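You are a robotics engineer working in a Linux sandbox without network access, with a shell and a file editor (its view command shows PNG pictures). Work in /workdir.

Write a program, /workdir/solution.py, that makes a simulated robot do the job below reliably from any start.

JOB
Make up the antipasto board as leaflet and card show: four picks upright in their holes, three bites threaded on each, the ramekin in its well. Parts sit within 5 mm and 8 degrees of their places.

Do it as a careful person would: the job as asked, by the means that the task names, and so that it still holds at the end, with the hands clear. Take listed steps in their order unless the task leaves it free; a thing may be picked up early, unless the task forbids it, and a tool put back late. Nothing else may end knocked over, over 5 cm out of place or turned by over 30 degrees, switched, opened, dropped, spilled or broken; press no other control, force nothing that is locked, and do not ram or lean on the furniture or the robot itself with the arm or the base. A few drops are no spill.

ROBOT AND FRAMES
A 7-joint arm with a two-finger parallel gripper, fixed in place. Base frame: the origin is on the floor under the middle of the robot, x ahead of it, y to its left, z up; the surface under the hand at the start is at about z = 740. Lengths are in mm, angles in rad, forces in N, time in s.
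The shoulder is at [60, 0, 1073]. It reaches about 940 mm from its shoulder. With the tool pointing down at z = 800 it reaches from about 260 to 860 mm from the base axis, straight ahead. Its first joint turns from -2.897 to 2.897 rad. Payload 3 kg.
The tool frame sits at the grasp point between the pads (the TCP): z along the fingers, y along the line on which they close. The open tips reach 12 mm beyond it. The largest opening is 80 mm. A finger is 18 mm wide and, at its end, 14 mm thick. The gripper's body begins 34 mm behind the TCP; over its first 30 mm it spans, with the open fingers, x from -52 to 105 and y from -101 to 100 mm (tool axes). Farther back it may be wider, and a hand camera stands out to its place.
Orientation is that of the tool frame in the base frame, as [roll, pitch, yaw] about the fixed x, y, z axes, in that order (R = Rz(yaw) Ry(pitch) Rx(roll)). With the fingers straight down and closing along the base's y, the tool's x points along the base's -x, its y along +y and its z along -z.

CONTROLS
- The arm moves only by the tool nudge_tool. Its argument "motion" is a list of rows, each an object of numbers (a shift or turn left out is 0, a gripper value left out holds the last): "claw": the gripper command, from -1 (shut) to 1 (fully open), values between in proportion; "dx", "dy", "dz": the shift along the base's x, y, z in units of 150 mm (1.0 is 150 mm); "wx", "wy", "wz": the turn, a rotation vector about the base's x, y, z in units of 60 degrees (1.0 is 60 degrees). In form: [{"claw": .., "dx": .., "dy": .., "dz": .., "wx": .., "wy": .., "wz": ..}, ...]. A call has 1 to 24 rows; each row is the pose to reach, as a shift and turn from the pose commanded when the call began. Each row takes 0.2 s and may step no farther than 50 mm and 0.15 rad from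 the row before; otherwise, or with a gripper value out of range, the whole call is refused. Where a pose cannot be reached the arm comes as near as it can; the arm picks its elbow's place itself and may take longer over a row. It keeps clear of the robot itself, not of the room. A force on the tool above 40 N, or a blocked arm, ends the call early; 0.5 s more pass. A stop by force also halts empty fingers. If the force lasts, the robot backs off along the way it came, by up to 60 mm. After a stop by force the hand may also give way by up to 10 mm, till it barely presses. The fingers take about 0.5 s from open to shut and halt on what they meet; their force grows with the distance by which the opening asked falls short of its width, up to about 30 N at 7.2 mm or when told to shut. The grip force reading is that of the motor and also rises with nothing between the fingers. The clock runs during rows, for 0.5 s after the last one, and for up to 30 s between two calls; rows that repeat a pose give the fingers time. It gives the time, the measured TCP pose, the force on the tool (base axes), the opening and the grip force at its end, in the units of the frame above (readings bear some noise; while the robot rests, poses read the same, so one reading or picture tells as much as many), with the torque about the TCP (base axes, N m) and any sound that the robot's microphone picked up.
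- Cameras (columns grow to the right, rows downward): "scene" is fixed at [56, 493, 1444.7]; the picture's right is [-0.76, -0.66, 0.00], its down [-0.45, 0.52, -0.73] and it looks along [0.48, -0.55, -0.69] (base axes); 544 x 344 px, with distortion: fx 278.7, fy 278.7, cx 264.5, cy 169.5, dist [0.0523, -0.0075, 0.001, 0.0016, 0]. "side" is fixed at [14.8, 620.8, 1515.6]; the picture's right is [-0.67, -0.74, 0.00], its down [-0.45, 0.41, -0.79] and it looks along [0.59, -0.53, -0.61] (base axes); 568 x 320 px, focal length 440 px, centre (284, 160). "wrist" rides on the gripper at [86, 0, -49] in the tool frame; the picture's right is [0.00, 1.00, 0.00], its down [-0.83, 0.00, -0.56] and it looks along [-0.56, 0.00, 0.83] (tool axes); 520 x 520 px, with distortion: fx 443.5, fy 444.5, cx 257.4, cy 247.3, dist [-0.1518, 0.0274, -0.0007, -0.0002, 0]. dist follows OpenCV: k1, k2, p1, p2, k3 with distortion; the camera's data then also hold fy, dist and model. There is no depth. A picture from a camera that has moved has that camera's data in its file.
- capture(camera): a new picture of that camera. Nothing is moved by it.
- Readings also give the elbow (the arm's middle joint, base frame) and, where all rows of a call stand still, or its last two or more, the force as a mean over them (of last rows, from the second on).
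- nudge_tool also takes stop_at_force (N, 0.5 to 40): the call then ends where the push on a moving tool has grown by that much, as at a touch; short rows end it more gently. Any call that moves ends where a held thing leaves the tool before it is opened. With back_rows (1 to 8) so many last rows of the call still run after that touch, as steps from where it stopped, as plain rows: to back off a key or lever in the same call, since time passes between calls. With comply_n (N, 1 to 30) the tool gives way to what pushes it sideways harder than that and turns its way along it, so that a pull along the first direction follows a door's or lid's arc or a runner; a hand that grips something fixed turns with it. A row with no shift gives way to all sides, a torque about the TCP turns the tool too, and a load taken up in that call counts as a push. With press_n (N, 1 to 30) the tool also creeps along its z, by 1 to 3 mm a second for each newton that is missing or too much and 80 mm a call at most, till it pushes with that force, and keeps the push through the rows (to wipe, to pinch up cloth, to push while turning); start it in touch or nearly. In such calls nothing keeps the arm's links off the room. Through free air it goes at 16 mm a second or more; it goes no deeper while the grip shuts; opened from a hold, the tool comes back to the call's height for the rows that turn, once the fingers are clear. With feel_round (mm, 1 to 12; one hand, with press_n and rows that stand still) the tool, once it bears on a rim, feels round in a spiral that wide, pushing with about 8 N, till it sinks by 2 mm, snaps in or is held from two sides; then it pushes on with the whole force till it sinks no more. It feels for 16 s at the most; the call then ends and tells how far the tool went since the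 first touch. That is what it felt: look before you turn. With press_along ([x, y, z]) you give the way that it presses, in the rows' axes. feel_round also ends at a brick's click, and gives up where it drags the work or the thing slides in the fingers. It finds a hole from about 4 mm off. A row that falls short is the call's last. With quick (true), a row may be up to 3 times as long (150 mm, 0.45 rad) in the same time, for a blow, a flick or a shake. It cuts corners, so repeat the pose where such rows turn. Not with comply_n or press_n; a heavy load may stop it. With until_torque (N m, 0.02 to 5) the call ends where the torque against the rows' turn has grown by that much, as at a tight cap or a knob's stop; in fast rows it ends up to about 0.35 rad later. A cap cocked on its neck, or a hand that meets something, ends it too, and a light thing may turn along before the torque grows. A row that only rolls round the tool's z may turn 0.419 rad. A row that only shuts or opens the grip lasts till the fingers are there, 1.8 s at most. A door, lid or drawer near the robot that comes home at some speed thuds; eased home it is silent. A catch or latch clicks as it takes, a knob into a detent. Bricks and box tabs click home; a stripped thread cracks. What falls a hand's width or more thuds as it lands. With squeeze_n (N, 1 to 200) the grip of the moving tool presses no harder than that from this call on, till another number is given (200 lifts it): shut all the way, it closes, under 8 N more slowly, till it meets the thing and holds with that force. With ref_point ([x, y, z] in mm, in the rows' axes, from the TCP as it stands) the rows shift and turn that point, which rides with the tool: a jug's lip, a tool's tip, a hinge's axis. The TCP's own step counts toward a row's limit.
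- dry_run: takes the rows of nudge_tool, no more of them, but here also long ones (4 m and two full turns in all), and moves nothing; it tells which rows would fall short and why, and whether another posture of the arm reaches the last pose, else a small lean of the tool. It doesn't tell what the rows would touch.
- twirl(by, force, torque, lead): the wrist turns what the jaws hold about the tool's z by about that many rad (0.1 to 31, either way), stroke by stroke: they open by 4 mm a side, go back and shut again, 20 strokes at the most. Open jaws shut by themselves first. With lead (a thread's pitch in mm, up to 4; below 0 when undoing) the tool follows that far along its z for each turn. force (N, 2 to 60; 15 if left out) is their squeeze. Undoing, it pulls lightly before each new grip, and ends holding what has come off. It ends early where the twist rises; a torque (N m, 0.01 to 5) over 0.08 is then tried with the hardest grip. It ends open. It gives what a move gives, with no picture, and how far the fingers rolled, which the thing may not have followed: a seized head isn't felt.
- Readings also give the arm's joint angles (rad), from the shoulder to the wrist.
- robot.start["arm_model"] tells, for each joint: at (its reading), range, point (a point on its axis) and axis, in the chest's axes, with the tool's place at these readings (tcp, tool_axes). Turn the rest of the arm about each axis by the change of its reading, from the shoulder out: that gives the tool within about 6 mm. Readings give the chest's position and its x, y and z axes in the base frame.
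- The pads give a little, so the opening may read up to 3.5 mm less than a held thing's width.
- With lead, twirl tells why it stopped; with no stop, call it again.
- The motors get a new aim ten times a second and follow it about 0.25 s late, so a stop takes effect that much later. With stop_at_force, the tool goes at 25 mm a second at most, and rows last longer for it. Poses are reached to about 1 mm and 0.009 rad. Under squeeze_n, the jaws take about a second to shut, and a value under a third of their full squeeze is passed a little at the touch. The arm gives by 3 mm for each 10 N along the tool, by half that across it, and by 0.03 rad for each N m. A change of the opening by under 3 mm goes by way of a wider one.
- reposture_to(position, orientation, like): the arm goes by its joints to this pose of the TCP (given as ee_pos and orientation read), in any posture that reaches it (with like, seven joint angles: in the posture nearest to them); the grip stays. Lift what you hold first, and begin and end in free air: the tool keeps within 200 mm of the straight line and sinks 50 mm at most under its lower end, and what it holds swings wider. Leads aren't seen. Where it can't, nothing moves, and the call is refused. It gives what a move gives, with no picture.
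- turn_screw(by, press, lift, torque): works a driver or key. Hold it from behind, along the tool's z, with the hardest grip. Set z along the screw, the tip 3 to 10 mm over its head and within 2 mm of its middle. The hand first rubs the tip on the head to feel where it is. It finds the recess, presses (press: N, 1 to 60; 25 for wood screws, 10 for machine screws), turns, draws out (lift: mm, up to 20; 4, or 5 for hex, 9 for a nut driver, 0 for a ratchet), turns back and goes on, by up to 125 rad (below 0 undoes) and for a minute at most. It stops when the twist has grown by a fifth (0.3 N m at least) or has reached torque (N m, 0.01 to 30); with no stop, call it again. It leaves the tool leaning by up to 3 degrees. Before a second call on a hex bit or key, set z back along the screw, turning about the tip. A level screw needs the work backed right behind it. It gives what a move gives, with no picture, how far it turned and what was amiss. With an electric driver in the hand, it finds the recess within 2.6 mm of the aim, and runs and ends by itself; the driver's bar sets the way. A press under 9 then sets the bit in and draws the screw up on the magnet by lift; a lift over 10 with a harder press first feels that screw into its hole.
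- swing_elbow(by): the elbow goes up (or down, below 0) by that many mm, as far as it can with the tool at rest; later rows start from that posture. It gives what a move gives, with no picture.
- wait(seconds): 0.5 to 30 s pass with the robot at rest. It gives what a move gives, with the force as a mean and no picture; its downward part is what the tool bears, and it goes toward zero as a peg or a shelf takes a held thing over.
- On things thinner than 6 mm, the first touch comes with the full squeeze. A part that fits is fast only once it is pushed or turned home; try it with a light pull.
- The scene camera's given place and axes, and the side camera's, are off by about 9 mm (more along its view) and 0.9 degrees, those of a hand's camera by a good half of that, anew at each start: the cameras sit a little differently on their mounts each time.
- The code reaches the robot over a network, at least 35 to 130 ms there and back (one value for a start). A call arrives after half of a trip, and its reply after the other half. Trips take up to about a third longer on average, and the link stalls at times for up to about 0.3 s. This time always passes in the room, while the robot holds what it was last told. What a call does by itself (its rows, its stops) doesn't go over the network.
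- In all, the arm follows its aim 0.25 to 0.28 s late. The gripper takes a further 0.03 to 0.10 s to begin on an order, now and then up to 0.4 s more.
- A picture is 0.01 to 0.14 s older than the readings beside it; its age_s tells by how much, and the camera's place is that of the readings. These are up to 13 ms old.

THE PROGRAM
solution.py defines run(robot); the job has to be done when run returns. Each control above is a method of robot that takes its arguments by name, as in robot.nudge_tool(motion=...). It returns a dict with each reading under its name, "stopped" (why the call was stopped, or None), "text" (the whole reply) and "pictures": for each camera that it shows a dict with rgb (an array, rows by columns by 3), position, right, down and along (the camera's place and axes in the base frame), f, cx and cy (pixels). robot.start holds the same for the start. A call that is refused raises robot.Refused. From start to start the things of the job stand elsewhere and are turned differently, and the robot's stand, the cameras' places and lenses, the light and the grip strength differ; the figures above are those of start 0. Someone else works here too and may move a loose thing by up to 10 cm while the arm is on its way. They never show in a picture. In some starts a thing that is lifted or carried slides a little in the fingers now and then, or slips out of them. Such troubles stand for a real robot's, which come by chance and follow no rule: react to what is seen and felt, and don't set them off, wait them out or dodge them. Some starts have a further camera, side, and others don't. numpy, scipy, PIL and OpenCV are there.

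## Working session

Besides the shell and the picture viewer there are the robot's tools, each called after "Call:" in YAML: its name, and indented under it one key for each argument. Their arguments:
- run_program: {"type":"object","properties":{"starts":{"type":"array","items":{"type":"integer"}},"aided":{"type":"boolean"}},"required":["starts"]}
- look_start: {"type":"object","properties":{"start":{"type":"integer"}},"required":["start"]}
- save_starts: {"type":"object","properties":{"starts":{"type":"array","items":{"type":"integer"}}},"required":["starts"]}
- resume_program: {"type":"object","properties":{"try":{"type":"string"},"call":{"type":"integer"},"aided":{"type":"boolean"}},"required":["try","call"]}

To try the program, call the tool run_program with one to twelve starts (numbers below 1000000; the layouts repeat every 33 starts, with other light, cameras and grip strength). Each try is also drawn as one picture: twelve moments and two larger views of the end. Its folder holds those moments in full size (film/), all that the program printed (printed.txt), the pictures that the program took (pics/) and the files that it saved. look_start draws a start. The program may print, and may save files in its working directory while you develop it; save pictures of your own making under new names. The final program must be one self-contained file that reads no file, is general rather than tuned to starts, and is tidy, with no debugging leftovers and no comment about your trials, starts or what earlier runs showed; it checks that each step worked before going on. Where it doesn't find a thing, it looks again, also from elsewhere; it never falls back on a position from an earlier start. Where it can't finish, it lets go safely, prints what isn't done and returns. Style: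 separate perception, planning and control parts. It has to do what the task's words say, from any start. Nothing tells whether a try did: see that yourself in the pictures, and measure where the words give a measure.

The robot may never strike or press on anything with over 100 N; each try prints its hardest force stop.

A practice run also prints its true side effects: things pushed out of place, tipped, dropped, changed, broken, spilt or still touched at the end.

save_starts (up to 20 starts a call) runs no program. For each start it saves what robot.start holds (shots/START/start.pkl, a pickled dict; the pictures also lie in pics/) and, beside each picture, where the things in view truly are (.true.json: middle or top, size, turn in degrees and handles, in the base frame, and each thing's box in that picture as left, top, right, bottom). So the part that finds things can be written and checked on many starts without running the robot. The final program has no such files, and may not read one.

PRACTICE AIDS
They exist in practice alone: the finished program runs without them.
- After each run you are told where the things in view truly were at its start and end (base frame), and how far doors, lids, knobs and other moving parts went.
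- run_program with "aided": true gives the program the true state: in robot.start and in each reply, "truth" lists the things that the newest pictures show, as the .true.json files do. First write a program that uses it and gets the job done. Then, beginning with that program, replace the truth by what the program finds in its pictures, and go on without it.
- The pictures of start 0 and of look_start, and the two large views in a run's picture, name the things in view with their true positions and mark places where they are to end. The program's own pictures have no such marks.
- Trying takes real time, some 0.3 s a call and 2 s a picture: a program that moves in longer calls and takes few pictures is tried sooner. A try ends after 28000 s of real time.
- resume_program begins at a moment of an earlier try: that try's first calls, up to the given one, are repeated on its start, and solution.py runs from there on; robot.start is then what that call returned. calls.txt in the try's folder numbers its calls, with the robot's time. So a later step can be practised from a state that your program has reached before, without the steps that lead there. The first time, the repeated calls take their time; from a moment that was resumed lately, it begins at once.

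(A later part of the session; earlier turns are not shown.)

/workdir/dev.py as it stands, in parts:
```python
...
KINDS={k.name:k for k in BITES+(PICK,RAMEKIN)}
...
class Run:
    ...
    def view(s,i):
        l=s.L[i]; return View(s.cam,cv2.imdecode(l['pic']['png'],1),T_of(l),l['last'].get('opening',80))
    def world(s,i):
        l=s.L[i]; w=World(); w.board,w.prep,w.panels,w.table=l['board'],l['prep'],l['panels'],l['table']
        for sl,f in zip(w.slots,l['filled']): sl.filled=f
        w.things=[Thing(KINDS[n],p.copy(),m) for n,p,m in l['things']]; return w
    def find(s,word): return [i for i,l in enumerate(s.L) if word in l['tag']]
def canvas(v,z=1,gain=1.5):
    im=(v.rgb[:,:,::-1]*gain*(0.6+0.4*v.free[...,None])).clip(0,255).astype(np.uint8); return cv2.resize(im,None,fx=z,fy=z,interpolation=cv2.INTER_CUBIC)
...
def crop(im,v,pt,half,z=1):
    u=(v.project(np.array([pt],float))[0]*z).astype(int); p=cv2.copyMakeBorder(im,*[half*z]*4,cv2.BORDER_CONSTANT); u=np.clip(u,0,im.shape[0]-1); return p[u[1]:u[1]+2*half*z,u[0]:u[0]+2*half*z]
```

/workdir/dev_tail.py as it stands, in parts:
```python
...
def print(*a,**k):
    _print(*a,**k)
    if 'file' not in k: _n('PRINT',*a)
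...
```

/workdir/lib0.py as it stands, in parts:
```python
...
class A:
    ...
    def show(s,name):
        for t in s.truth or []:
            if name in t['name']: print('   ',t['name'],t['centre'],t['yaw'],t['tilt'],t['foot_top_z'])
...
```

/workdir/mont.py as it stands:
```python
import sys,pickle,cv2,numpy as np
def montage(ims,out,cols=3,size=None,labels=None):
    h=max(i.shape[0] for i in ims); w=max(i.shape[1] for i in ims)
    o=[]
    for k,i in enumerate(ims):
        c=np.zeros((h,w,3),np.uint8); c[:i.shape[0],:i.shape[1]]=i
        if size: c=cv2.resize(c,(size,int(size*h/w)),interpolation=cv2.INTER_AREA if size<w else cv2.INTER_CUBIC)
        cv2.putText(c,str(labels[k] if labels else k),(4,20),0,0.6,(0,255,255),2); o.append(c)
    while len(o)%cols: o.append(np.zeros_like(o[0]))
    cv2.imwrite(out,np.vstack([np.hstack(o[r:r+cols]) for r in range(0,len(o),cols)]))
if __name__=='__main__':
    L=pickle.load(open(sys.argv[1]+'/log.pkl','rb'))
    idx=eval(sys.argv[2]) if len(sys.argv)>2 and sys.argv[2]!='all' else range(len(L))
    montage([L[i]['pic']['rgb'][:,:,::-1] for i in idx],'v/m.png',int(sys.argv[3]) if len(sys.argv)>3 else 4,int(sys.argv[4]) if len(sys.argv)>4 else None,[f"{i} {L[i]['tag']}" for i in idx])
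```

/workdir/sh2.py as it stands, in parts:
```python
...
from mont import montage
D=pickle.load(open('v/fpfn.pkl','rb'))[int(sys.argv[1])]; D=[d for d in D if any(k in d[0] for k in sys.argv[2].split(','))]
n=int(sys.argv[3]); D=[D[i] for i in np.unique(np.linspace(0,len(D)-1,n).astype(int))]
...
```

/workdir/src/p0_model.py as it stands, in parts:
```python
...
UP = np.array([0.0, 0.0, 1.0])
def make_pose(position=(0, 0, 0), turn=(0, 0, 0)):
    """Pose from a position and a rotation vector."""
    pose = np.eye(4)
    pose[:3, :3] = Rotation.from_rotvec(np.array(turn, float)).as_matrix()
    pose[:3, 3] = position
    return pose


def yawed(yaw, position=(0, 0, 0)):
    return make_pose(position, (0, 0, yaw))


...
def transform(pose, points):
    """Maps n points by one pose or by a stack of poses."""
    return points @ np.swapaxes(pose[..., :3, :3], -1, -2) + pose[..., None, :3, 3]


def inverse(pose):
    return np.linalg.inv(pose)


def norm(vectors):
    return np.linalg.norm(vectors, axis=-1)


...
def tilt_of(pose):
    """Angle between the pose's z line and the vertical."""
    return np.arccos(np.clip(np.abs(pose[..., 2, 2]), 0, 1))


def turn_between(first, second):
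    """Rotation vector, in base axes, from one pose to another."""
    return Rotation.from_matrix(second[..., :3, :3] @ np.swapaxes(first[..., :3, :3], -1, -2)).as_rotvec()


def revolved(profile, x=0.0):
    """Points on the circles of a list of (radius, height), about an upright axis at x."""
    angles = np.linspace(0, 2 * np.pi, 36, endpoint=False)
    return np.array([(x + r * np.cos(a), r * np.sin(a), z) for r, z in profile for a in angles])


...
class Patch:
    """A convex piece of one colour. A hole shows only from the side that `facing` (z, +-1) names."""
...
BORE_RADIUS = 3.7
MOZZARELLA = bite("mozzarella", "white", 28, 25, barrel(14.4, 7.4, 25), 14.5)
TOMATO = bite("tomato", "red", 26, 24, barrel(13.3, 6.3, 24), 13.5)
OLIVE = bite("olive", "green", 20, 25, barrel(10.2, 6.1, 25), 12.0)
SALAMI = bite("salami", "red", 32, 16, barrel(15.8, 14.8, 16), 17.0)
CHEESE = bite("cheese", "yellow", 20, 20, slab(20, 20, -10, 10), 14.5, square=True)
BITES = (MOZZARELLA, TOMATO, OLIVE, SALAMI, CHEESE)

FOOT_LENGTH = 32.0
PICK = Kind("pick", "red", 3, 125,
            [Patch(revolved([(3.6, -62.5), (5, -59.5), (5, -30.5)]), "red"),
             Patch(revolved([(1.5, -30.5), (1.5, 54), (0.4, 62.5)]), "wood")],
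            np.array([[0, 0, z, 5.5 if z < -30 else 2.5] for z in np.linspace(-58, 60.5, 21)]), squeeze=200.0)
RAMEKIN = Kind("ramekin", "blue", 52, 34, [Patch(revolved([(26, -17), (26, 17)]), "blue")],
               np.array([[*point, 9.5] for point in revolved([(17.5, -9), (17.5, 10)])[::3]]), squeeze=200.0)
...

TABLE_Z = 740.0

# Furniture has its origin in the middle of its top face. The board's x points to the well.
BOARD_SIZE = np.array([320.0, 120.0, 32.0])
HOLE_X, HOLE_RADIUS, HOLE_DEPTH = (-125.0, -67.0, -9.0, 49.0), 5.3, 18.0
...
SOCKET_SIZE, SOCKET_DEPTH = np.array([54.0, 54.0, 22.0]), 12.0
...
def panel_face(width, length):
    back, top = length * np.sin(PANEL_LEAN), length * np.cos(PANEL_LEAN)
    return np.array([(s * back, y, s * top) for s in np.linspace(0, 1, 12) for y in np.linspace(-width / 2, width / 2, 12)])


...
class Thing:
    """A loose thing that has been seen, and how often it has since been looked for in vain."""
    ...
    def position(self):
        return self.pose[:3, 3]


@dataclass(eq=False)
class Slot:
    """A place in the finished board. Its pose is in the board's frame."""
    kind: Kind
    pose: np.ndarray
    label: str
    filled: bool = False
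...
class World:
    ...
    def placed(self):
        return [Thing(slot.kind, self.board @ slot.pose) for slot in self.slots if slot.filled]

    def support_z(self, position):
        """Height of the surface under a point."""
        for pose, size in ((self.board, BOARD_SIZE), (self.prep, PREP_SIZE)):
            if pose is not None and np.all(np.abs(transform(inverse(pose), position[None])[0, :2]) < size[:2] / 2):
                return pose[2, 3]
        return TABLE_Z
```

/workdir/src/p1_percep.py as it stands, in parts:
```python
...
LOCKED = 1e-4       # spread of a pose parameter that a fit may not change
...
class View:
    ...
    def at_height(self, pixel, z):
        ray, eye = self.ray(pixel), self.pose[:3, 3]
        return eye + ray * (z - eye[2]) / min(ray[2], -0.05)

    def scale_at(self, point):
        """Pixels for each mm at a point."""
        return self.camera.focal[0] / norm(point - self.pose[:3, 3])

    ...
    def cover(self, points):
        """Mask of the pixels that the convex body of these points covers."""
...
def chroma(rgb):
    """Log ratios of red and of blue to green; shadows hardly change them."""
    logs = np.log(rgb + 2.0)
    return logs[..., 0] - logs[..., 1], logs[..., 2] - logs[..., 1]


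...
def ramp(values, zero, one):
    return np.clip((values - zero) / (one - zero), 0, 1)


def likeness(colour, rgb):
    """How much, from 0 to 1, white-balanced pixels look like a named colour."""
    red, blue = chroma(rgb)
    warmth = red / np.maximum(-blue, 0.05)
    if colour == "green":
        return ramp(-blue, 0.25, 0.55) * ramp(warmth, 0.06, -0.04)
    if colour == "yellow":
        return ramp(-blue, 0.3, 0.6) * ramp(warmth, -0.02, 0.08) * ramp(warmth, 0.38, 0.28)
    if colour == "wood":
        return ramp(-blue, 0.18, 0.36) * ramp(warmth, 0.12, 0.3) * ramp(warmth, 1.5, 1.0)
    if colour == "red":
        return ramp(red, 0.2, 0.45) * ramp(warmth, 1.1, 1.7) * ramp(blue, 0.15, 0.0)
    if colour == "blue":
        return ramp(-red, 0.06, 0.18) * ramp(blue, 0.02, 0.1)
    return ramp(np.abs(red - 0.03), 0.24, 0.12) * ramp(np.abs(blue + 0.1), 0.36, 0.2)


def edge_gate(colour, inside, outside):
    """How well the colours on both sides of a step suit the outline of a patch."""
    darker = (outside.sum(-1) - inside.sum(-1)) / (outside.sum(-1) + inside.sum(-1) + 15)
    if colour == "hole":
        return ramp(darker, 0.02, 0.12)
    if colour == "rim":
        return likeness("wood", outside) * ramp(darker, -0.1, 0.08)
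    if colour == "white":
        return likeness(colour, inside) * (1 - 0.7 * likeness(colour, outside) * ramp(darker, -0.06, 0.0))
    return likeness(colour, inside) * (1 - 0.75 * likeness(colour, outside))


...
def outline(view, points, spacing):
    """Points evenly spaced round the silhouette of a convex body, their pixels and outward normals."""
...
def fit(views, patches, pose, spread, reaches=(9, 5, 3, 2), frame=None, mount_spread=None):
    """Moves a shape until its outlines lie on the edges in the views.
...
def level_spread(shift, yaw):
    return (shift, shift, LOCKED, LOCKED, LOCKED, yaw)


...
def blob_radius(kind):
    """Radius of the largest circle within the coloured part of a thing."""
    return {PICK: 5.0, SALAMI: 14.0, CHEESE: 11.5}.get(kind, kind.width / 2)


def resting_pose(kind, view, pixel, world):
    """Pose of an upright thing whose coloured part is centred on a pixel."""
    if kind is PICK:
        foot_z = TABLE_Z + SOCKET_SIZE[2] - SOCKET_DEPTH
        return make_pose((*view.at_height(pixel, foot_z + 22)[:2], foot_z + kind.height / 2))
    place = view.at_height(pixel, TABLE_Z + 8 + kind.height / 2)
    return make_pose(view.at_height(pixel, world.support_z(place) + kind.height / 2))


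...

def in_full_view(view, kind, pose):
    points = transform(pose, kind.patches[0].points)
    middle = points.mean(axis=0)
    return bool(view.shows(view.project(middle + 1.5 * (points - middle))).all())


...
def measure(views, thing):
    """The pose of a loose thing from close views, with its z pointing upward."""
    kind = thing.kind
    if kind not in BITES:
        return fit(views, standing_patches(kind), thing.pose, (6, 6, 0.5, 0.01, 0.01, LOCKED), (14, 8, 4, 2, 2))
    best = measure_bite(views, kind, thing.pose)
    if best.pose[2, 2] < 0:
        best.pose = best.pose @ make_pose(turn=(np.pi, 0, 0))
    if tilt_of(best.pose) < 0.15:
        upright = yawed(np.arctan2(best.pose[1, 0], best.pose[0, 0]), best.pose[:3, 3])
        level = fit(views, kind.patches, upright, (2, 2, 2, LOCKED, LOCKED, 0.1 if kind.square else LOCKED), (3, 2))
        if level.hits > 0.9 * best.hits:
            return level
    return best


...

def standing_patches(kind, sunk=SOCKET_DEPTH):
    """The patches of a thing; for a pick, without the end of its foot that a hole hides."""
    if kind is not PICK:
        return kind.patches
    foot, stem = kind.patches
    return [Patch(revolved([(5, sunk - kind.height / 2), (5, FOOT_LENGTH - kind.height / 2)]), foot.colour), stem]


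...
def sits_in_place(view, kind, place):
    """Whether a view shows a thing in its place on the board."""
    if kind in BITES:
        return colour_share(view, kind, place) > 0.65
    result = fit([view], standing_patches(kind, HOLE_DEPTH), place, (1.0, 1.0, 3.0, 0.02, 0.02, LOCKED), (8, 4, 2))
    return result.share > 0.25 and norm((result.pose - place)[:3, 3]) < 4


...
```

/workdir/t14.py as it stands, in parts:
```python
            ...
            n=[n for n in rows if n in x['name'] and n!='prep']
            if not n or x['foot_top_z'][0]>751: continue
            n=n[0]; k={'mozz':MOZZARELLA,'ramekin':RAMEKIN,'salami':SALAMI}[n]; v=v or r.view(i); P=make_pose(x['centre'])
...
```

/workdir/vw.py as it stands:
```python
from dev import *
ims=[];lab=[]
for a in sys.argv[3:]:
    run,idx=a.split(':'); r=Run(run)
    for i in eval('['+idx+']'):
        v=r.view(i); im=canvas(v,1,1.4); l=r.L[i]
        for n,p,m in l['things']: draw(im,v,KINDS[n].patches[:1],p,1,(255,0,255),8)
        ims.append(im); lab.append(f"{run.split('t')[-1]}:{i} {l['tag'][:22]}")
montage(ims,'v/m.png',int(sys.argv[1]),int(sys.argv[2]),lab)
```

```bash
cd /workdir && python3 - <<'EOF'
import re
p='src/p0_model.py'; s=open(p).read()
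s=s.replace('[Patch(revolved([(26, -17), (26, 17)]), "blue")]','[Patch(revolved([(22.5, -17), (25.3, -13.5), (26, 17)]), "blue")]')
open(p,'w').write(s)
p='src/p1_percep.py'; s=open(p).read()
s=s.replace('''        return ramp(red, 0.2, 0.45) * ramp''','''        return ramp(red, 0.16, 0.38) * ramp''')
s=s.replace('''        return likeness(colour, inside) * (1 - 0.7 * likeness(colour, outside) * ramp(darker, -0.06, 0.0))
''','''        alike = ramp(darker, -0.06, 0.0) * ramp(chroma(outside)[1] - chroma(inside)[1], 0.07, 0.02)
        return likeness(colour, inside) * (1 - 0.8 * likeness(colour, outside) * alike)
''')
a=s.index('def resting_pose'); b=s.index('def in_full_view')
s=s[:a]+'''def resting_pose(view, pixel, height, world):
    """Upright pose whose origin shows at a pixel and is a given height over the surface under it."""
    place = view.at_height(pixel, TABLE_Z + 8 + height)
    return make_pose(view.at_height(pixel, world.support_z(place) + height))


def fit_outline(view, kind, pose):
    """Slides a thing along the surface that it rests on until it suits a view."""
    reach = np.clip(4 * view.scale_at(pose[:3, 3]), 4, 10)
    return fit([view], visible_patches(kind, pose), pose, level_spread(3, LOCKED), (reach, 3, 2), make_pose(pose[:3, 3]))


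def fit_pick(view, pixel, world):
    """A pick whose foot shows at a pixel: standing in its socket or, failing that, lying."""
    foot_z = TABLE_Z + SOCKET_SIZE[2] - SOCKET_DEPTH
    standing = fit_outline(view, PICK, make_pose((*view.at_height(pixel, foot_z + 22)[:2], foot_z + PICK.height / 2)))
    if standing.share > 0.45:
        return standing
    rest = resting_pose(view, pixel, FOOT_RADIUS, world)
    laid = make_pose(turn=(0, np.pi / 2, 0)) @ make_pose((PICK.height - FOOT_LENGTH) / 2 * UP)
    feet = [fit([view], PICK.patches[:1], rest @ yawed(yaw) @ laid, level_spread(3, 0.3), (6, 3), rest) for yaw in np.arange(6) * np.pi / 6]
    foot = max(feet, key=lambda f: f.merit).pose @ inverse(laid)
    lying = [fit([view], PICK.patches, foot @ yawed(yaw) @ laid, level_spread(2, 0.1), (14, 6, 3, 2), foot) for yaw in (0, np.pi)]
    return max([standing] + lying, key=lambda f: f.share)


def prominence(values, size):
    """How far a spot up to a given size in pixels stands out from its surroundings."""
    return values - cv2.morphologyEx(cv2.blur(values, (5, 5)), cv2.MORPH_OPEN, np.ones((size, size), np.uint8))


def colour_mask(view, colour, scale, ground):
    """Pixels of a colour within a region, with specks, glints and bores filled in."""
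    smooth = cv2.GaussianBlur(view.rgb, (0, 0), max(0.5, 0.7 * scale))
    red, blue = chroma(smooth)
    mask = ground & (likeness(colour, smooth) > 0.5)
    if colour == "white":       # brighter than the table, or at least creamier
        size = int(38 * scale)
        mask &= (blue < -0.03) & ((prominence(np.log(smooth.min(axis=2) + 5), size) > 0.3) | (prominence(-blue, size) > 0.07))
    if colour == "blue":        # deeper than the blue of the prep board
        mask = ndimage.binary_opening(mask & (blue - red > 0.52))
    gap = int((16 if colour == "blue" else 2.5) * scale) | 1
    mask = cv2.morphologyEx(mask.astype(np.uint8), cv2.MORPH_CLOSE, cv2.getStructuringElement(cv2.MORPH_ELLIPSE, (gap, gap)))
    for contour in cv2.findContours(mask, cv2.RETR_EXTERNAL, cv2.CHAIN_APPROX_SIMPLE)[0]:
        cv2.fillPoly(mask, [cv2.convexHull(contour) if colour == "blue" else contour], 1)
    return mask


def open_ground(view, world):
    """The pixels in which a loose thing could show."""
    ground = view.free.copy()
    for pose, size in world.panels:
        face = panel_face(size[0] + 8, size[1])
        ground &= ~view.cover(transform(pose, np.vstack([face, face * (-1, 1, 1) + (2 * face[-1, 0], 0, 0)])))
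    for thing in world.placed():
        ground &= ~view.cover(transform(thing.pose, thing.kind.patches[0].points * 1.15))
    return ground


def spot_things(view, world):
    """The loose things that a view shows, each with a rough pose."""
    ground, things = open_ground(view, world), []
    scale = view.scale_at(view.at_height(view.camera.centre, TABLE_Z + 15))
    for colour in ("blue", "green", "yellow", "red", "white"):
        depth = cv2.distanceTransform(colour_mask(view, colour, scale, ground), cv2.DIST_L2, 5)
        rows, columns = np.indices(depth.shape)
        for _ in range(25):
            row, column = np.unravel_index(np.argmax(depth), depth.shape)
            radius = depth[row, column]
            if radius < 2.0:
                break
            distance = np.hypot(rows - row, columns - column)
            blob = (distance < 1.6 * radius + 1) & (depth > 0)
            pixel = np.array([columns[blob].mean(), rows[blob].mean()])
            depth[distance < 1.9 * radius + 2] = 0
            if view.free[distance < 1.3 * radius + 1].all() and world.on_table(view.at_height(pixel, TABLE_Z + 15)):
                kind = name_blob(view, colour, pixel, radius, distance)
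                thing = kind and confirm_blob(view, kind, pixel, world)
                things += [thing] if thing else []
                if thing and kind is RAMEKIN:
                    ground &= ~view.cover(transform(thing.pose, kind.patches[0].points))
    return things


def name_blob(view, colour, pixel, radius, distance):
    """The kind of thing that a blob of a colour and an inner radius (pixels) is, or None."""
    size = radius / view.scale_at(view.at_height(pixel, TABLE_Z + 18))
    core, ring = view.rgb[distance <= 0.8 * radius], view.rgb[(distance > 1.7 * radius) & (distance < 2.2 * radius + 1)]
    if colour == "red":
        kind = PICK if size < 7.8 else TOMATO if chroma(core.mean(axis=0))[0] > 1.05 else SALAMI
    else:
        kind = {"green": OLIVE, "yellow": CHEESE, "white": MOZZARELLA, "blue": RAMEKIN}[colour]
    if not 0.6 < size / blob_radius(kind) < 1.5 or np.mean(likeness("red", ring) > 0.5) > 0.4 or core.max() < 20:
        return None
    return kind


def confirm_blob(view, kind, pixel, world):
    """The thing at a pixel, or None. Kinds whose colour is found elsewhere too must also show their outline."""
    pose = resting_pose(view, pixel, kind.height / 2, world)
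    if kind in BITES and kind is not MOZZARELLA:
        return Thing(kind, pose)
    result = fit_pick(view, pixel, world) if kind is PICK else fit_outline(view, kind, pose)
    thing = Thing(kind, result.pose); thing.share = result.share
    return thing


def update_things(world, view):
    """Brings the list of loose things up to date with a view."""
    seen, unseen = spot_things(view, world), list(world.things)
    pairs = [(norm(old.middle[:2] - new.middle[:2]), old, new) for old in unseen for new in seen if old.kind is new.kind]
    for distance, old, new in sorted(pairs, key=lambda pair: pair[0]):
        if distance < 26 and old in unseen and new in seen:
            old.pose, old.missed = new.pose, 0
            unseen.remove(old)
            seen.remove(new)
    for old in unseen:
        if in_full_view(view, old.kind, old.pose):
            taken = any(norm(old.middle - other.middle) < 15 for other in world.things + seen if other not in unseen)
            old.missed = old.missed + 1 if taken or fit_outline(view, old.kind, old.pose).share < 0.5 else 0
    world.things = [thing for thing in world.things if thing.missed < 2] + seen


'''+s[b:]
s=s.replace('''def standing_patches(kind, sunk=SOCKET_DEPTH):
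    """The patches of a thing; for a pick, without the end of its foot that a hole hides."""
    if kind is not PICK:
        return kind.patches
    foot, stem = kind.patches
    return [Patch(revolved([(5, sunk - kind.height / 2), (5, FOOT_LENGTH - kind.height / 2)]), foot.colour), stem]
''','''def visible_patches(kind, pose, sunk=SOCKET_DEPTH):
    """The patches of a thing; for a standing pick, without the end of its foot that a hole hides."""
    if kind is not PICK or is_lying(pose):
        return kind.patches
    foot, stem = kind.patches
    return [Patch(revolved([(FOOT_RADIUS, z - kind.height / 2) for z in (sunk, FOOT_LENGTH)]), foot.colour), stem]
''')
s=s.replace('standing_patches(kind), thing.pose','visible_patches(kind, thing.pose), thing.pose').replace('standing_patches(kind, HOLE_DEPTH)','visible_patches(kind, place, HOLE_DEPTH)')
s=s.replace('{PICK: 5.0,','{PICK: FOOT_RADIUS,')
open(p,'w').write(s)
p='src/p0_model.py'; s=open(p).read()
s=s.replace('FOOT_LENGTH = 32.0','FOOT_LENGTH, FOOT_RADIUS = 32.0, 5.0').replace('(3.6, -62.5), (5, -59.5), (5, -30.5)','(3.6, -62.5), (FOOT_RADIUS, -59.5), (FOOT_RADIUS, -30.5)')
s=s.replace('''def turn_between''','''def is_lying(pose):
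    return tilt_of(pose) > 0.9


def turn_between''')
s=s.replace('''        return self.pose[:3, 3]

''','''        return self.pose[:3, 3]

    @property
    def middle(self):
        """The middle of its coloured part."""
        points = self.kind.patches[0].points
        return transform(self.pose, (points.min(axis=0) + points.max(axis=0))[None] / 2)[0]

''')
s=s.replace('''    def support_z(''','''    def on_table(self, position):
        """Whether a point lies over the table and away from the robot's own foot."""
        return norm(position[:2]) > ROBOT_RADIUS and cv2.pointPolygonTest(self.table, tuple(map(float, position[:2])), True) > -15

    def support_z(''')
s=s.replace('TABLE_Z = 740.0\n','TABLE_Z = 740.0\nROBOT_RADIUS = 270.0\n')
open(p,'w').write(s)
EOF
cat > t13.py <<'EOF'
from dev import *
import collections, multiprocessing as mp
cv2.setNumThreads(1)
TN={'mozzarella':'mozz','tomato':'tomato','olive':'green olive','salami':'salami','cheese':'cheese','pick':'pick','ramekin':'ramekin'}
def one(a):
    FP=[];FN=[];TP=[]
    r=Run(a); I=[i for i,l in enumerate(r.L) if any(w in l['tag'] for w in('examine','search','sweep')) and l['truth']]
    for i in I[:60]:
        l=r.L[i]
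        w=r.world(max(i,r.find('examine')[0])); v=r.view(i); seen=spot_things(v,w); tr=l['truth']
        full=len(tr)>=16
        for t in seen:
            d=[norm(np.array(x['centre'][:2])-t.position[:2]) for x in tr if TN[t.kind.name] in x['name']]
            rec=(t.kind.name,crop(canvas(v),v,t.middle,45),f'{a.split("t")[-1]}:{i} {getattr(t,"share",1)*100:.0f}',getattr(t,'share',1),is_lying(t.pose))
            if min(d,default=99)>22 and not(full and t.kind in(OLIVE,CHEESE)): FP.append(rec)
            else: TP.append(rec)
        for x in tr:
            k=[KINDS[n] for n,s in TN.items() if s in x['name']]
            if not k or x['foot_top_z'][0]>(752 if k[0] is not RAMEKIN else 745): continue
            k=k[0]
            if x['tilt']>30 and k is PICK: continue
            if in_full_view(v,k,make_pose(x['centre'])) and min([norm(np.array(x['centre'][:2])-t.position[:2]) for t in seen if t.kind is k],default=99)>22:
                FN.append((k.name,crop(canvas(v),v,x['centre']-(40*UP if k is PICK else 0*UP),45),f'{a.split("t")[-1]}:{i}',0,0))
    return FP,FN,TP
if __name__=='__main__':
    R=mp.Pool(2).map(one,sys.argv[1:],1); FP,FN,TP=[sum((r[j] for r in R),[]) for j in range(3)]
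    for k in KINDS:
        print(k,[sum(d[0]==k for d in D) for D in(TP,FP,FN)],end=' ')
        if k in('mozzarella','pick','ramekin'): print('share hist TP',*[np.histogram([d[3] for d in D if d[0]==k],np.arange(0,1.01,.1))[0] for D in (TP,FP)],end='')
        print()
    pickle.dump((FP,FN,TP),open('v/fpfn.pkl','wb'))
EOF
time OMP_NUM_THREADS=1 python3 t13.py $(cd runs; ls -d 012_*)
```

```text
mozzarella [193, 587, 0] share hist TP [  0   1   0   1   0   2   5  30 116  38] [ 55 164 104  90  88  62  24   0   0   0]
tomato [149, 0, 0] 
olive [303, 0, 1] 
salami [100, 0, 0] 
cheese [150, 0, 0] 
pick [367, 30, 15] share hist TP [  0   0   1   4  21  31  20  63 178  49] [ 3  4  8  4 11  0  0  0  0  0]
ramekin [67, 3, 1] share hist TP [ 0  1  0  0  0  2  2 12 36 14] [0 0 0 0 1 2 0 0 0 0]
real	2m30.638s
user	4m24.500s
sys	0m26.733s
```

```bash
cd /workdir && cat > sh2.py <<'EOF'
import pickle,sys,numpy as np
from mont import montage
A=pickle.load(open('v/fpfn.pkl','rb')); out=[]
for spec in sys.argv[1:]:
    j,k,lo,hi,n=spec.split(','); D=[d for d in A[int(j)] if k in d[0] and float(lo)<=d[3]<=float(hi)]
    D=[D[i] for i in np.unique(np.linspace(0,len(D)-1,int(n)).astype(int))] if D else []
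    out+=[(d[1],d[2]+'L'*int(d[4])) for d in D]+[(np.zeros((90,90,3),np.uint8),'')]*(-len(D)%12)
montage([d[0] for d in out],'v/m.png',12,110,[d[1] for d in out])
EOF
python3 sh2.py 0,mozz,0.55,1,24 2,mozz,0,0.7,9 0,pick,0.25,1,12 2,pick,0,0.5,12 1,pick,0,1,12 0,ram,0,1,3
```

```text
(no output)
```

View /workdir/v/m.png

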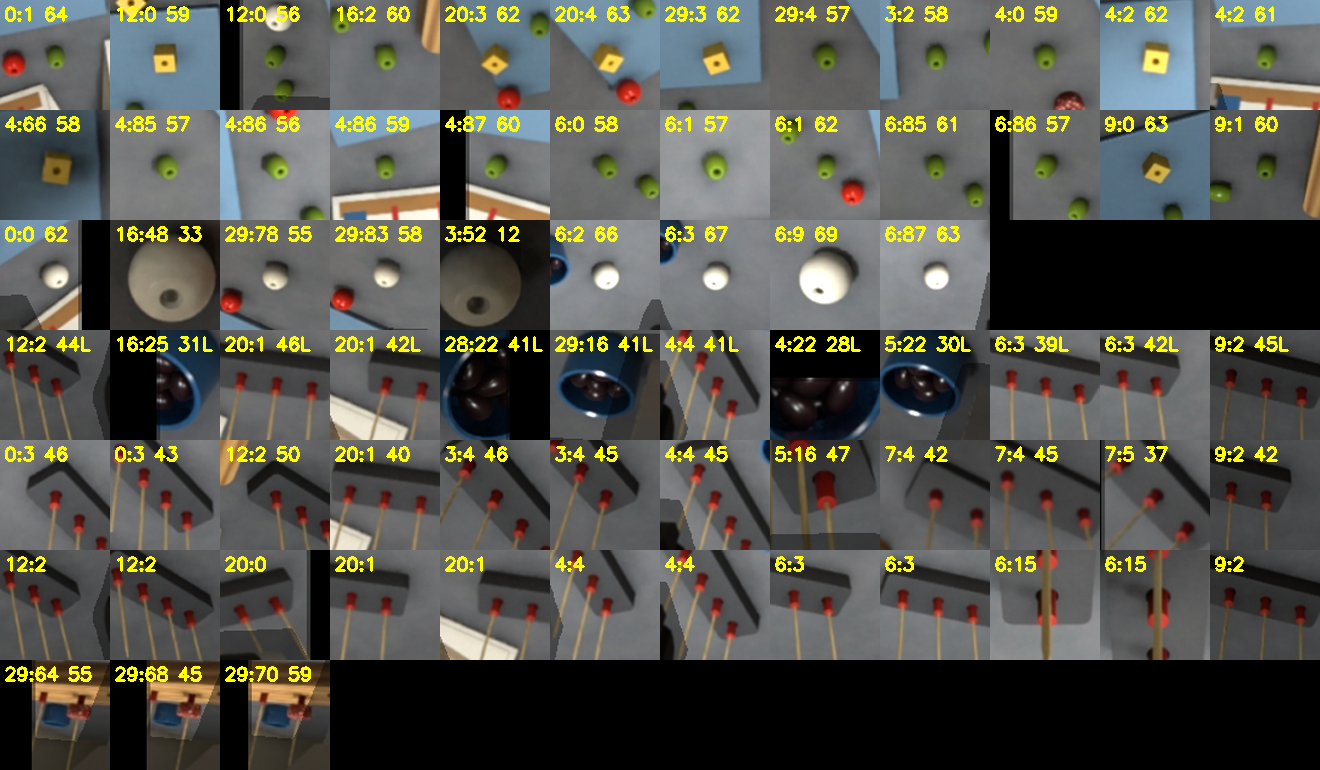

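```bash
cd /workdir && python3 - <<'EOF'
p='src/p1_percep.py'; s=open(p).read()
s=s.replace('''    reach = np.clip(4 * view.scale_at(pose[:3, 3]), 4, 10)
    return fit([view], visible_patches(kind, pose), pose, level_spread(3, LOCKED), (reach, 3, 2), make_pose(pose[:3, 3]))
''','''    reach = np.clip(6 * view.scale_at(pose[:3, 3]), 5, 20)
    return fit([view], visible_patches(kind, pose), pose, level_spread(4, LOCKED), (reach, reach / 2, 2), make_pose(pose[:3, 3]))
''')
a=s.index('def fit_pick'); b=s.index('def prominence')
s=s[:a]+'''def fit_pick(view, pixel, world):
    """A pick whose foot shows at a pixel, standing in its socket or else lying, judged by its stem."""
    def by_stem(result):
        return fit([view], PICK.patches[1:], result.pose, level_spread(0.01, LOCKED), (2,))

    foot_z = TABLE_Z + SOCKET_SIZE[2] - SOCKET_DEPTH
    standing = fit_outline(view, PICK, make_pose((*view.at_height(pixel, foot_z + 22)[:2], foot_z + PICK.height / 2)))
    if by_stem(standing).share > 0.2:
        return standing
    rest = resting_pose(view, pixel, FOOT_RADIUS, world)
    laid = make_pose(turn=(0, np.pi / 2, 0)) @ make_pose((PICK.height - FOOT_LENGTH) / 2 * UP)
    feet = [fit([view], PICK.patches[:1], rest @ yawed(yaw) @ laid, level_spread(3, 0.3), (6, 3), rest)
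            for yaw in np.arange(6) * np.pi / 6]
    foot = max(feet, key=lambda f: f.merit).pose @ inverse(laid)
    lying = [by_stem(fit([view], PICK.patches, foot @ yawed(yaw) @ laid, level_spread(2, 0.1), (14, 6, 3, 2), foot))
             for yaw in (0, np.pi)]
    return max([by_stem(standing)] + lying, key=lambda f: f.share)


'''+s[b:]
s=s.replace('''                things += [thing] if thing else []
                if thing and kind is RAMEKIN:
                    ground &= ~view.cover(transform(thing.pose, kind.patches[0].points))
''','''                if thing:
                    things.append(thing)
                    ground &= ~view.cover(transform(thing.pose, kind.patches[0].points))
''')
s=s.replace('''    if not 0.6 < size / blob_radius(kind) < 1.5 or np.mean(likeness("red", ring) > 0.5) > 0.4 or core.max() < 20:
        return None
    return kind
''','''    if not 0.6 < size / blob_radius(kind) < 1.5 or np.mean(likeness("red", ring) > 0.5) > 0.4 or core.max() < 20:
        return None
    return None if kind is MOZZARELLA and likeness("white", core).mean() < 0.6 else kind
''')
open(p,'w').write(s)
EOF
time OMP_NUM_THREADS=1 python3 t13.py $(cd runs; ls -d 012_*); python3 sh2.py 0,mozz,0.4,1,12 2,mozz,0,0.65,9 0,pick,0.1,1,12 2,pick,0,0.4,12 1,pick,0,1,12
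```

```text
mozzarella [193, 263, 0] share hist TP [  0   0   1   0   0   3   5  29 116  39] [ 41 141  67  13   1   0   0   0   0   0]
tomato [149, 0, 0] 
olive [303, 0, 1] 
salami [100, 0, 0] 
cheese [150, 0, 0] 
pick [375, 22, 6] share hist TP [  2  10   1   3  24  26  24  73 161  51] [21  1  0  0  0  0  0  0  0  0]
ramekin [67, 3, 1] share hist TP [ 0  0  0  0  0  1  2 12 37 15] [0 0 0 0 0 2 1 0 0 0]
real	2m25.655s
user	4m26.126s
sys	0m18.219s
```

View /workdir/v/m.png

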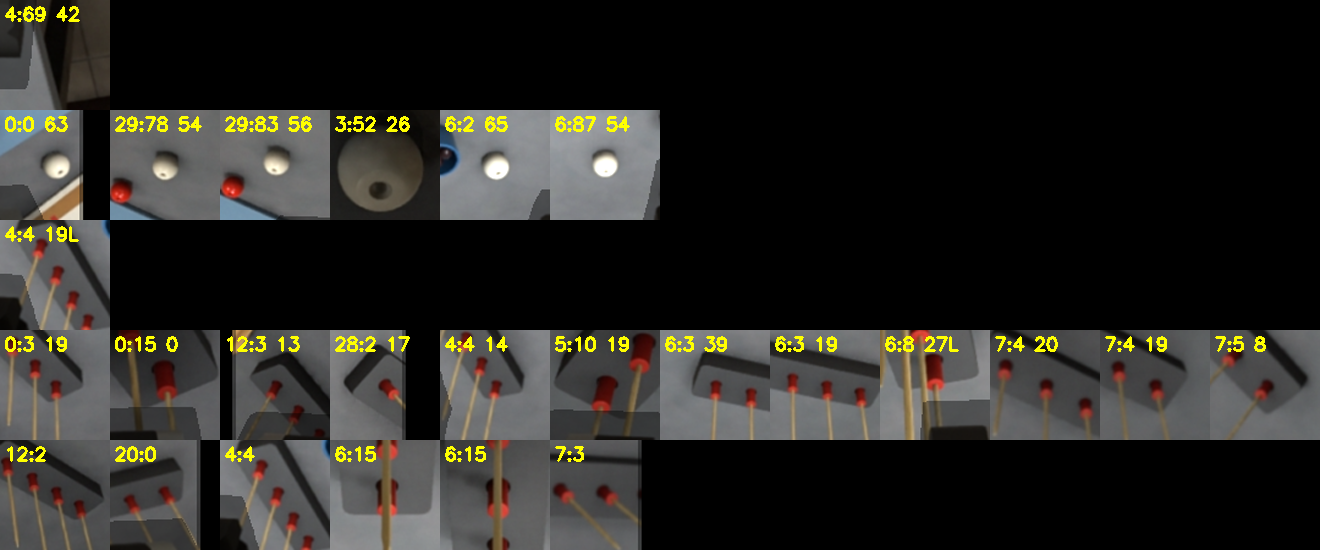

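```bash
cd /workdir && python3 - <<'EOF'
p='src/p1_percep.py'; s=open(p).read()
a=s.index('def fit_pick'); b=s.index('def prominence')
s=s[:a]+'''def pick_at(view, pixel, world):
    """Pose of a pick whose foot shows at a pixel. Its stem tells whether it stands or lies; None without a stem."""
    def stem_share(pose):
        return fit([view], PICK.patches[1:], pose, level_spread(0.5, LOCKED), (3, 2), make_pose(pose[:3, 3])).share

    foot_z = TABLE_Z + SOCKET_SIZE[2] - SOCKET_DEPTH
    standing = fit_outline(view, PICK, make_pose((*view.at_height(pixel, foot_z + 22)[:2], foot_z + PICK.height / 2))).pose
    share = stem_share(standing)
    if share > 0.2:
        return standing
    rest = resting_pose(view, pixel, FOOT_RADIUS, world)
    laid = make_pose(turn=(0, np.pi / 2, 0)) @ make_pose((PICK.height - FOOT_LENGTH) / 2 * UP)
    feet = [fit([view], PICK.patches[:1], rest @ yawed(yaw) @ laid, level_spread(3, 0.3), (6, 3), rest)
            for yaw in np.arange(6) * np.pi / 6]
    foot = max(feet, key=lambda f: f.merit).pose @ inverse(laid)
    lying = max((fit([view], PICK.patches, foot @ yawed(yaw) @ laid, level_spread(2, 0.1), (14, 6, 3, 2), foot).pose
                 for yaw in (0, np.pi)), key=stem_share)
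    return lying if stem_share(lying) > share + 0.12 else standing if share > 0.08 else None


'''+s[b:]
a=s.index('def confirm_blob'); b=s.index('def update_things')
s=s[:a]+'''def confirm_blob(view, kind, pixel, world):
    """Pose of the thing at a pixel, or None. Kinds whose colour occurs elsewhere too must also show their shape."""
    if kind is PICK:
        return pick_at(view, pixel, world)
    pose = resting_pose(view, pixel, kind.height / 2, world)
    if kind in (MOZZARELLA, RAMEKIN):
        result = fit_outline(view, kind, pose)
        return result.pose if result.share > 0.45 else None
    return pose


'''+s[b:]
s=s.replace('''                thing = kind and confirm_blob(view, kind, pixel, world)
                if thing:
                    things.append(thing)
                    ground &= ~view.cover(transform(thing.pose, kind.patches[0].points))
''','''                pose = kind and confirm_blob(view, kind, pixel, world)
                if pose is not None:
                    things.append(Thing(kind, pose))
                    ground &= ~view.cover(transform(pose, kind.patches[0].points))
''')
s=s.replace('''    if kind not in BITES:
        return fit(views, visible_patches(kind, thing.pose), thing.pose, (6, 6, 0.5, 0.01, 0.01, LOCKED), (14, 8, 4, 2, 2))
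''','''    if kind not in BITES:
        spread = (5, 5, 5, 0.1, 0.1, 0.1) if is_lying(thing.pose) else (6, 6, 0.5, 0.01, 0.01, LOCKED)
        return fit(views, visible_patches(kind, thing.pose), thing.pose, spread, (14, 8, 4, 2, 2))
''')
open(p,'w').write(s)
EOF
cat > t18.py <<'EOF'
from dev import *
r=Run('012_start5')
for i,l in enumerate(r.L):
    t=[t for t in l['truth'] or [] if 'pick' in t['name'] and t['tilt']>45]
    if t and any(w in l['tag'] for w in('examine','search')):
        v=r.view(i); seen=[s for s in spot_things(v,r.world(i)) if s.kind is PICK]
        print(i,t[0]['centre'],t[0].get('turn'),[(s.position,s.pose[:3,2]) for s in seen if s.position[2]<790], len(seen))
EOF
python3 t18.py | head -20; grep -n -m3 -E "left the tool|PRINT" runs/012_start5/trace.txt | cut -c1-200
```

```text
26 [602.0, 153.0, 745.0] None [] 1
27 [602.0, 153.0, 745.0] None [] 1
32 [602.0, 153.0, 745.0] None [] 0
33 [602.0, 153.0, 745.0] None [] 0
34 [602.0, 153.0, 745.0] None [(array([601.91, 153.14, 745.  ]), array([ 0.6, -0.8,  0. ])), (array([608.05, 144.67, 745.  ]), array([ 0.6, -0.8,  0. ]))] 2
35 [602.0, 153.0, 745.0] None [(array([601.92, 153.16, 745.  ]), array([ 0.59, -0.81,  0.  ])), (array([601.58, 153.63, 745.  ]), array([ 0.59, -0.81,  0.  ]))] 2
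36 [602.0, 153.0, 745.0] None [(array([601.93, 153.04, 745.  ]), array([ 0.59, -0.81,  0.  ])), (array([599.97, 155.72, 745.  ]), array([ 0.59, -0.81,  0.  ]))] 2
37 [602.0, 153.0, 745.0] None [(array([601.53, 153.43, 745.  ]), array([ 0.59, -0.81,  0.  ])), (array([601.21, 153.85, 745.  ]), array([ 0.59, -0.81,  0.  ]))] 2
38 [602.0, 153.0, 745.0] None [(array([601.19, 153.05, 745.  ]), array([ 0.59, -0.81,  0.  ])), (array([597.96, 157.5 , 745.  ]), array([ 0.59, -0.81,  0.  ]))] 2
39 [602.0, 153.0, 745.0] None [(array([601.97, 153.76, 745.  ]), array([ 0.59, -0.81,  0.  ])), (array([601.73, 154.12, 745.  ]), array([ 0.59, -0.81,  0.  ]))] 2
40 [602.0, 153.0, 745.0] None [(array([602.15, 153.23, 745.  ]), array([ 0.59, -0.81,  0.  ])), (array([602.31, 153.01, 745.  ]), array([ 0.59, -0.81,  0.  ])), (array([610.7 , 141.45, 745.  ]), array([ 0.59, -0.81,  0.  ]))] 3
41 [602.0, 153.0, 745.0] None [(array([602.04, 153.6 , 745.  ]), array([ 0.59, -0.81,  0.  ])), (array([602.28, 153.28, 745.  ]), array([ 0.59, -0.81,  0.  ]))] 2
42 [602.0, 153.0, 745.0] None [(array([602.21, 153.63, 745.  ]), array([ 0.59, -0.81,  0.  ])), (array([602.03, 153.88, 745.  ]), array([ 0.59, -0.81,  0.  ]))] 2
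43 [602.0, 153.0, 745.0] None [(array([601.78, 153.34, 745.  ]), array([ 0.59, -0.81,  0.  ])), (array([601.48, 153.73, 745.  ]), array([ 0.59, -0.81,  0.  ]))] 2
44 [602.0, 153.0, 745.0] None [(array([602.14, 153.46, 745.  ]), array([ 0.59, -0.81,  0.  ])), (array([602.4 , 153.12, 745.  ]), array([ 0.59, -0.81,  0.  ]))] 2
45 [602.0, 153.0, 745.0] None [(array([602.16, 153.3 , 745.  ]), array([ 0.59, -0.81,  0.  ])), (array([602.39, 152.97, 745.  ]), array([ 0.59, -0.81,  0.  ]))] 2
46 [602.0, 153.0, 745.0] None [(array([601.69, 153.12, 745.  ]), array([ 0.59, -0.81,  0.  ])), (array([601.45, 153.44, 745.  ]), array([ 0.59, -0.81,  0.  ]))] 2
47 [602.0, 153.0, 745.0] None [(array([601.34, 153.53, 745.  ]), array([ 0.59, -0.81,  0.  ])), (array([601.13, 153.81, 745.  ]), array([ 0.59, -0.81,  0.  ]))] 2
48 [602.0, 153.0, 745.0] None [(array([601.77, 153.46, 745.  ]), array([ 0.59, -0.81,  0.  ])), (array([602.03, 153.11, 745.  ]), array([ 0.59, -0.81,  0.  ]))] 2
49 [602.0, 153.0, 745.0] None [(array([601.52, 153.49, 745.  ]), array([ 0.59, -0.81,  0.  ])), (array([601.71, 153.23, 745.  ]), array([ 0.59, -0.81,  0.  ]))] 2
88:71 t152 nudge 24  go<hover<put_in [558.5, 149.7, 982.0] op 0.0 F [0.2, 0.5, 0.7] q [0.2, 0.0, 0.1, 2.3, 0.0, 0.8, -0.2] STOP stopped in row 18: the held thing left the tool; the commanded pose is 
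89:HEARD  -0.0001, 0.0], [0.0001, 1.0, 0.0], [0.0, 0.0, 1.0]] heard: thud stopped in row 18: the held thing left the tool; the commanded pose is now the measured one
90:PRINT pick 3: the arm was stopped on its way (stopped in row 18: the held thing left the tool; the commanded pose is now the measured one)
```

```bash
cd /workdir && grep -h colour_share runs/01[12]_*/trace.txt | awk '{k=$2; v[k]=v[k]" "$3} END{for(k in v) print k,v[k]}' | python3 -c "
import sys
for l in sys.stdin:
    k,*v=l.split(); v=sorted(map(float,v)); print(k,len(v),v[:8],v[len(v)//2])"; grep -h "fit sits_in_place" runs/01[12]_*/trace.txt | sed -E 's/.*share //' | sort | head -8 | tr '\n' ' '; echo;  grep -h "fit board_is" runs/01[12]_*/trace.txt | sed -E 's/.*share //' | sort | head -12 | tr '\n' ' '; echo; grep -h "fit reach_round" runs/01[12]_*/trace.txt | sed -E 's/.*share //' | sort | head -16 | tr '\n' ' '; echo; grep -h "^    measure " runs/01[12]_*/trace.txt | sed -E 's/ *measure ([a-z]*).*share (.*)/\2 \1/' | sort | head -16 | tr '\n' ' '; echo; grep -h PRINT runs/01[12]_*/trace.txt | sed -E 's/PRINT [^:]*: //; s/\(.*//; s/[0-9.]+ mm/N/' | sort | uniq -c | sort -rn; python3 vw.py 4 330 012_start5:26,27,32,33
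```

```text
tomato 22 [0.9, 0.92, 0.92, 0.92, 0.92, 0.92, 0.92, 0.93] 0.93
olive 41 [0.81, 0.84, 0.86, 0.87, 0.88, 0.88, 0.88, 0.88] 0.9
cheese 22 [0.69, 0.94, 0.94, 0.97, 0.97, 0.97, 0.97, 0.97] 0.97
salami 31 [0.63, 0.86, 0.87, 0.87, 0.87, 0.87, 0.88, 0.88] 0.89
mozzarella 25 [0.81, 0.92, 0.93, 0.93, 0.94, 0.94, 0.94, 0.94] 0.95
0.34/95 0.35/100 0.35/83 0.35/96 0.35/96 0.35/96 0.35/96 0.36/100 
0.00/0 0.32/642 0.34/559 0.35/483 0.40/616 0.43/212 0.43/303 0.43/395 0.44/302 0.44/513 0.44/517 0.46/134 
0.00/114 0.00/92 0.00/97 0.01/143 0.56/156 0.56/165 0.57/97 0.58/141 0.60/158 0.61/147 0.61/155 0.64/105 0.66/134 0.68/109 0.69/109 0.70/109 
0.04/197 pick 0.05/184 pick 0.05/185 pick 0.05/189 pick 0.05/198 pick 0.06/175 pick 0.06/178 pick 0.06/197 pick 0.07/183 pick 0.40/85 mozzarella 0.66/177 ramekin 0.67/178 ramekin 0.68/153 tomato 0.68/178 ramekin 0.70/177 ramekin 0.70/177 ramekin 
     26 the mozzarella is not where it was
     16 the arm fell short of its pose
     12 found no free route
     10 the ramekin is not where it was
     10 found no grasp for the mozzarella
      9 could not make out how the pick lies
      8 too many setbacks in one step
      8 found no place to look from
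      8 PRINT The board is made up.
      3 the arm was stopped on its way 
      3 mozzarella on pick 3, tomato on pick 1, cheese on pick 2, tomato on pick 3, cheese on pick 4, olive on pick 1, olive on pick 2, olive on pick 3, olive on pick 4, ramekin in its well
      3 cannot reach the place with the ramekin held like this
      2 the olive has moved
      2 ramekin in its well
      2 found no grasp for the ramekin
      1 the ramekin has moved
      1 the pick is not where it was
      1 the mozzarella has moved
      1 the fingers shut to N, which is not a mozzarella
      1 pick 4, mozzarella on pick 1, salami on pick 2, mozzarella on pick 3, salami on pick 4, tomato on pick 1, cheese on pick 2, tomato on pick 3, cheese on pick 4, olive on pick 1, olive on pick 2, olive on pick 3, olive on pick 4, ramekin in its well
      1 olive on pick 2, olive on pick 3, olive on pick 4, ramekin in its well
      1 mozzarella on pick 1, mozzarella on pick 3, tomato on pick 1, cheese on pick 2, tomato on pick 3, cheese on pick 4, olive on pick 1, olive on pick 2, olive on pick 3, olive on pick 4, ramekin in its well
```

View /workdir/v/m.png

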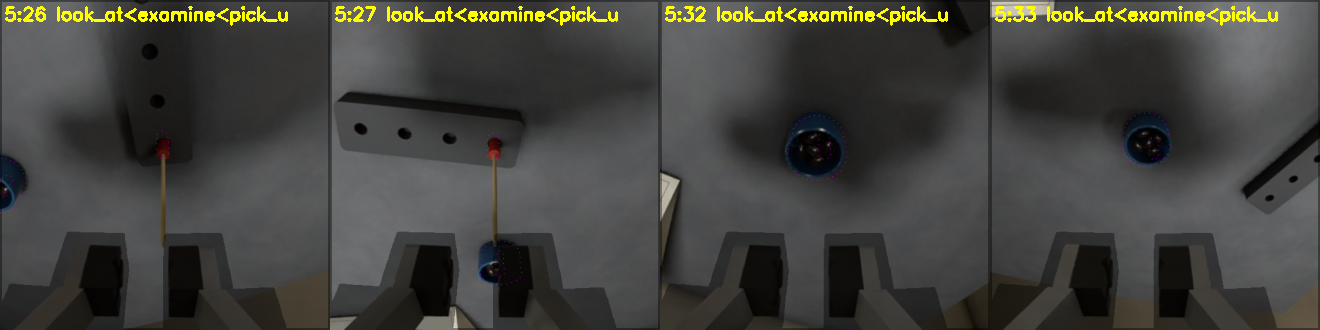

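```bash
cd /workdir && python3 -c "
from dev import *
r=Run('012_start9'); print(np.array(r.S['arm_model']['range']).T)"; n=$(grep -n -m1 "fell short" runs/012_start9/trace.txt | cut -d: -f1); sed -n "$((n-26)),$((n+3))p" runs/012_start9/trace.txt | grep -v -E " pic |^    " | sed -E 's/nudge //; s/ op [0-9.]+ F \[[^]]*\]//' | cut -c1-170
```

```text
[[-2.86 -1.73 -2.86  0.1  -2.86 -0.58 -3.65]
 [ 2.86  1.73  2.86  3.04  2.86  3.12  2.08]]
264 t523 9  go<reach_round<pick_up [588.9, 509.6, 807.0] q [0.5, 1.0, 0.3, 1.3, 0.4, 0.9, 1.3]  
266 t524 2  reach_round<pick_up [588.6, 510.7, 792.7] q [0.5, 1.0, 0.3, 1.3, 0.4, 0.9, 1.3]  
267 t527 9 {'stop_at_force': 4.0} reach_round<pick_up [588.8, 509.6, 757.2] q [0.5, 1.1, 0.3, 1.3, 0.4, 0.9, 1.2]  
268 t528 2 {'squeeze_n': 15.0} pick_up [588.8, 509.6, 757.2] q [0.5, 1.1, 0.3, 1.3, 0.4, 0.9, 1.2]  
270 t530 7  pick_up [588.8, 509.3, 802.1] q [0.5, 1.0, 0.3, 1.3, 0.4, 0.9, 1.3]  
271 t536 24  go<hover<put_in [517.3, 505.1, 921.7] q [0.6, 0.6, 0.2, 1.6, 0.0, 1.1, 1.1]  
272 t541 24  go<hover<put_in [342.2, 456.3, 921.3] q [0.1, 0.3, 0.7, 2.6, -0.7, -0.3, 0.2]  
273 t546 22  go<hover<put_in [275.6, 422.0, 921.4] q [-0.3, 0.8, 0.9, 2.2, -2.2, -0.5, 0.7]  
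275 t548 3  thread<put_in [274.5, 421.8, 901.0] q [-0.2, 0.9, 0.9, 2.2, -2.2, -0.5, 0.6]  
276 t551 15 {'stop_at_force': 2.5} thread<put_in [275.4, 421.2, 885.8] q [-0.2, 0.9, 0.9, 2.2, -2.2, -0.5, 0.6]  
277 t554 12 {'stop_at_force': 4.0} thread<put_in [275.7, 421.4, 857.3] q [-0.2, 1.0, 0.8, 2.2, -2.2, -0.4, 0.5]  
278 t556 2  put_in [275.7, 421.4, 857.3] q [-0.2, 1.0, 0.8, 2.2, -2.2, -0.4, 0.5]  
279 t558 7  put_in [275.2, 421.2, 923.8] q [-0.3, 0.8, 0.9, 2.2, -2.2, -0.5, 0.7]  
281 t560 20  go<look_at<examine<pick_up [347.2, 456.4, 923.6] q [0.0, 0.7, 0.9, 1.8, -2.9, -0.6, 1.6]  
PRINT olive on pick 2: the arm fell short of its pose
282 t561 15  go<look_at<examine<pick_up [356.7, 457.1, 919.9] q [0.1, 0.7, 0.8, 1.8, -2.9, -0.6, 1.6]  
PRINT olive on pick 2: the arm fell short of its pose
283 t562 16  go<look_at<examine<pick_up [369.1, 461.4, 915.4] q [0.1, 0.7, 0.8, 1.8, -2.9, -0.6, 1.6]  
```

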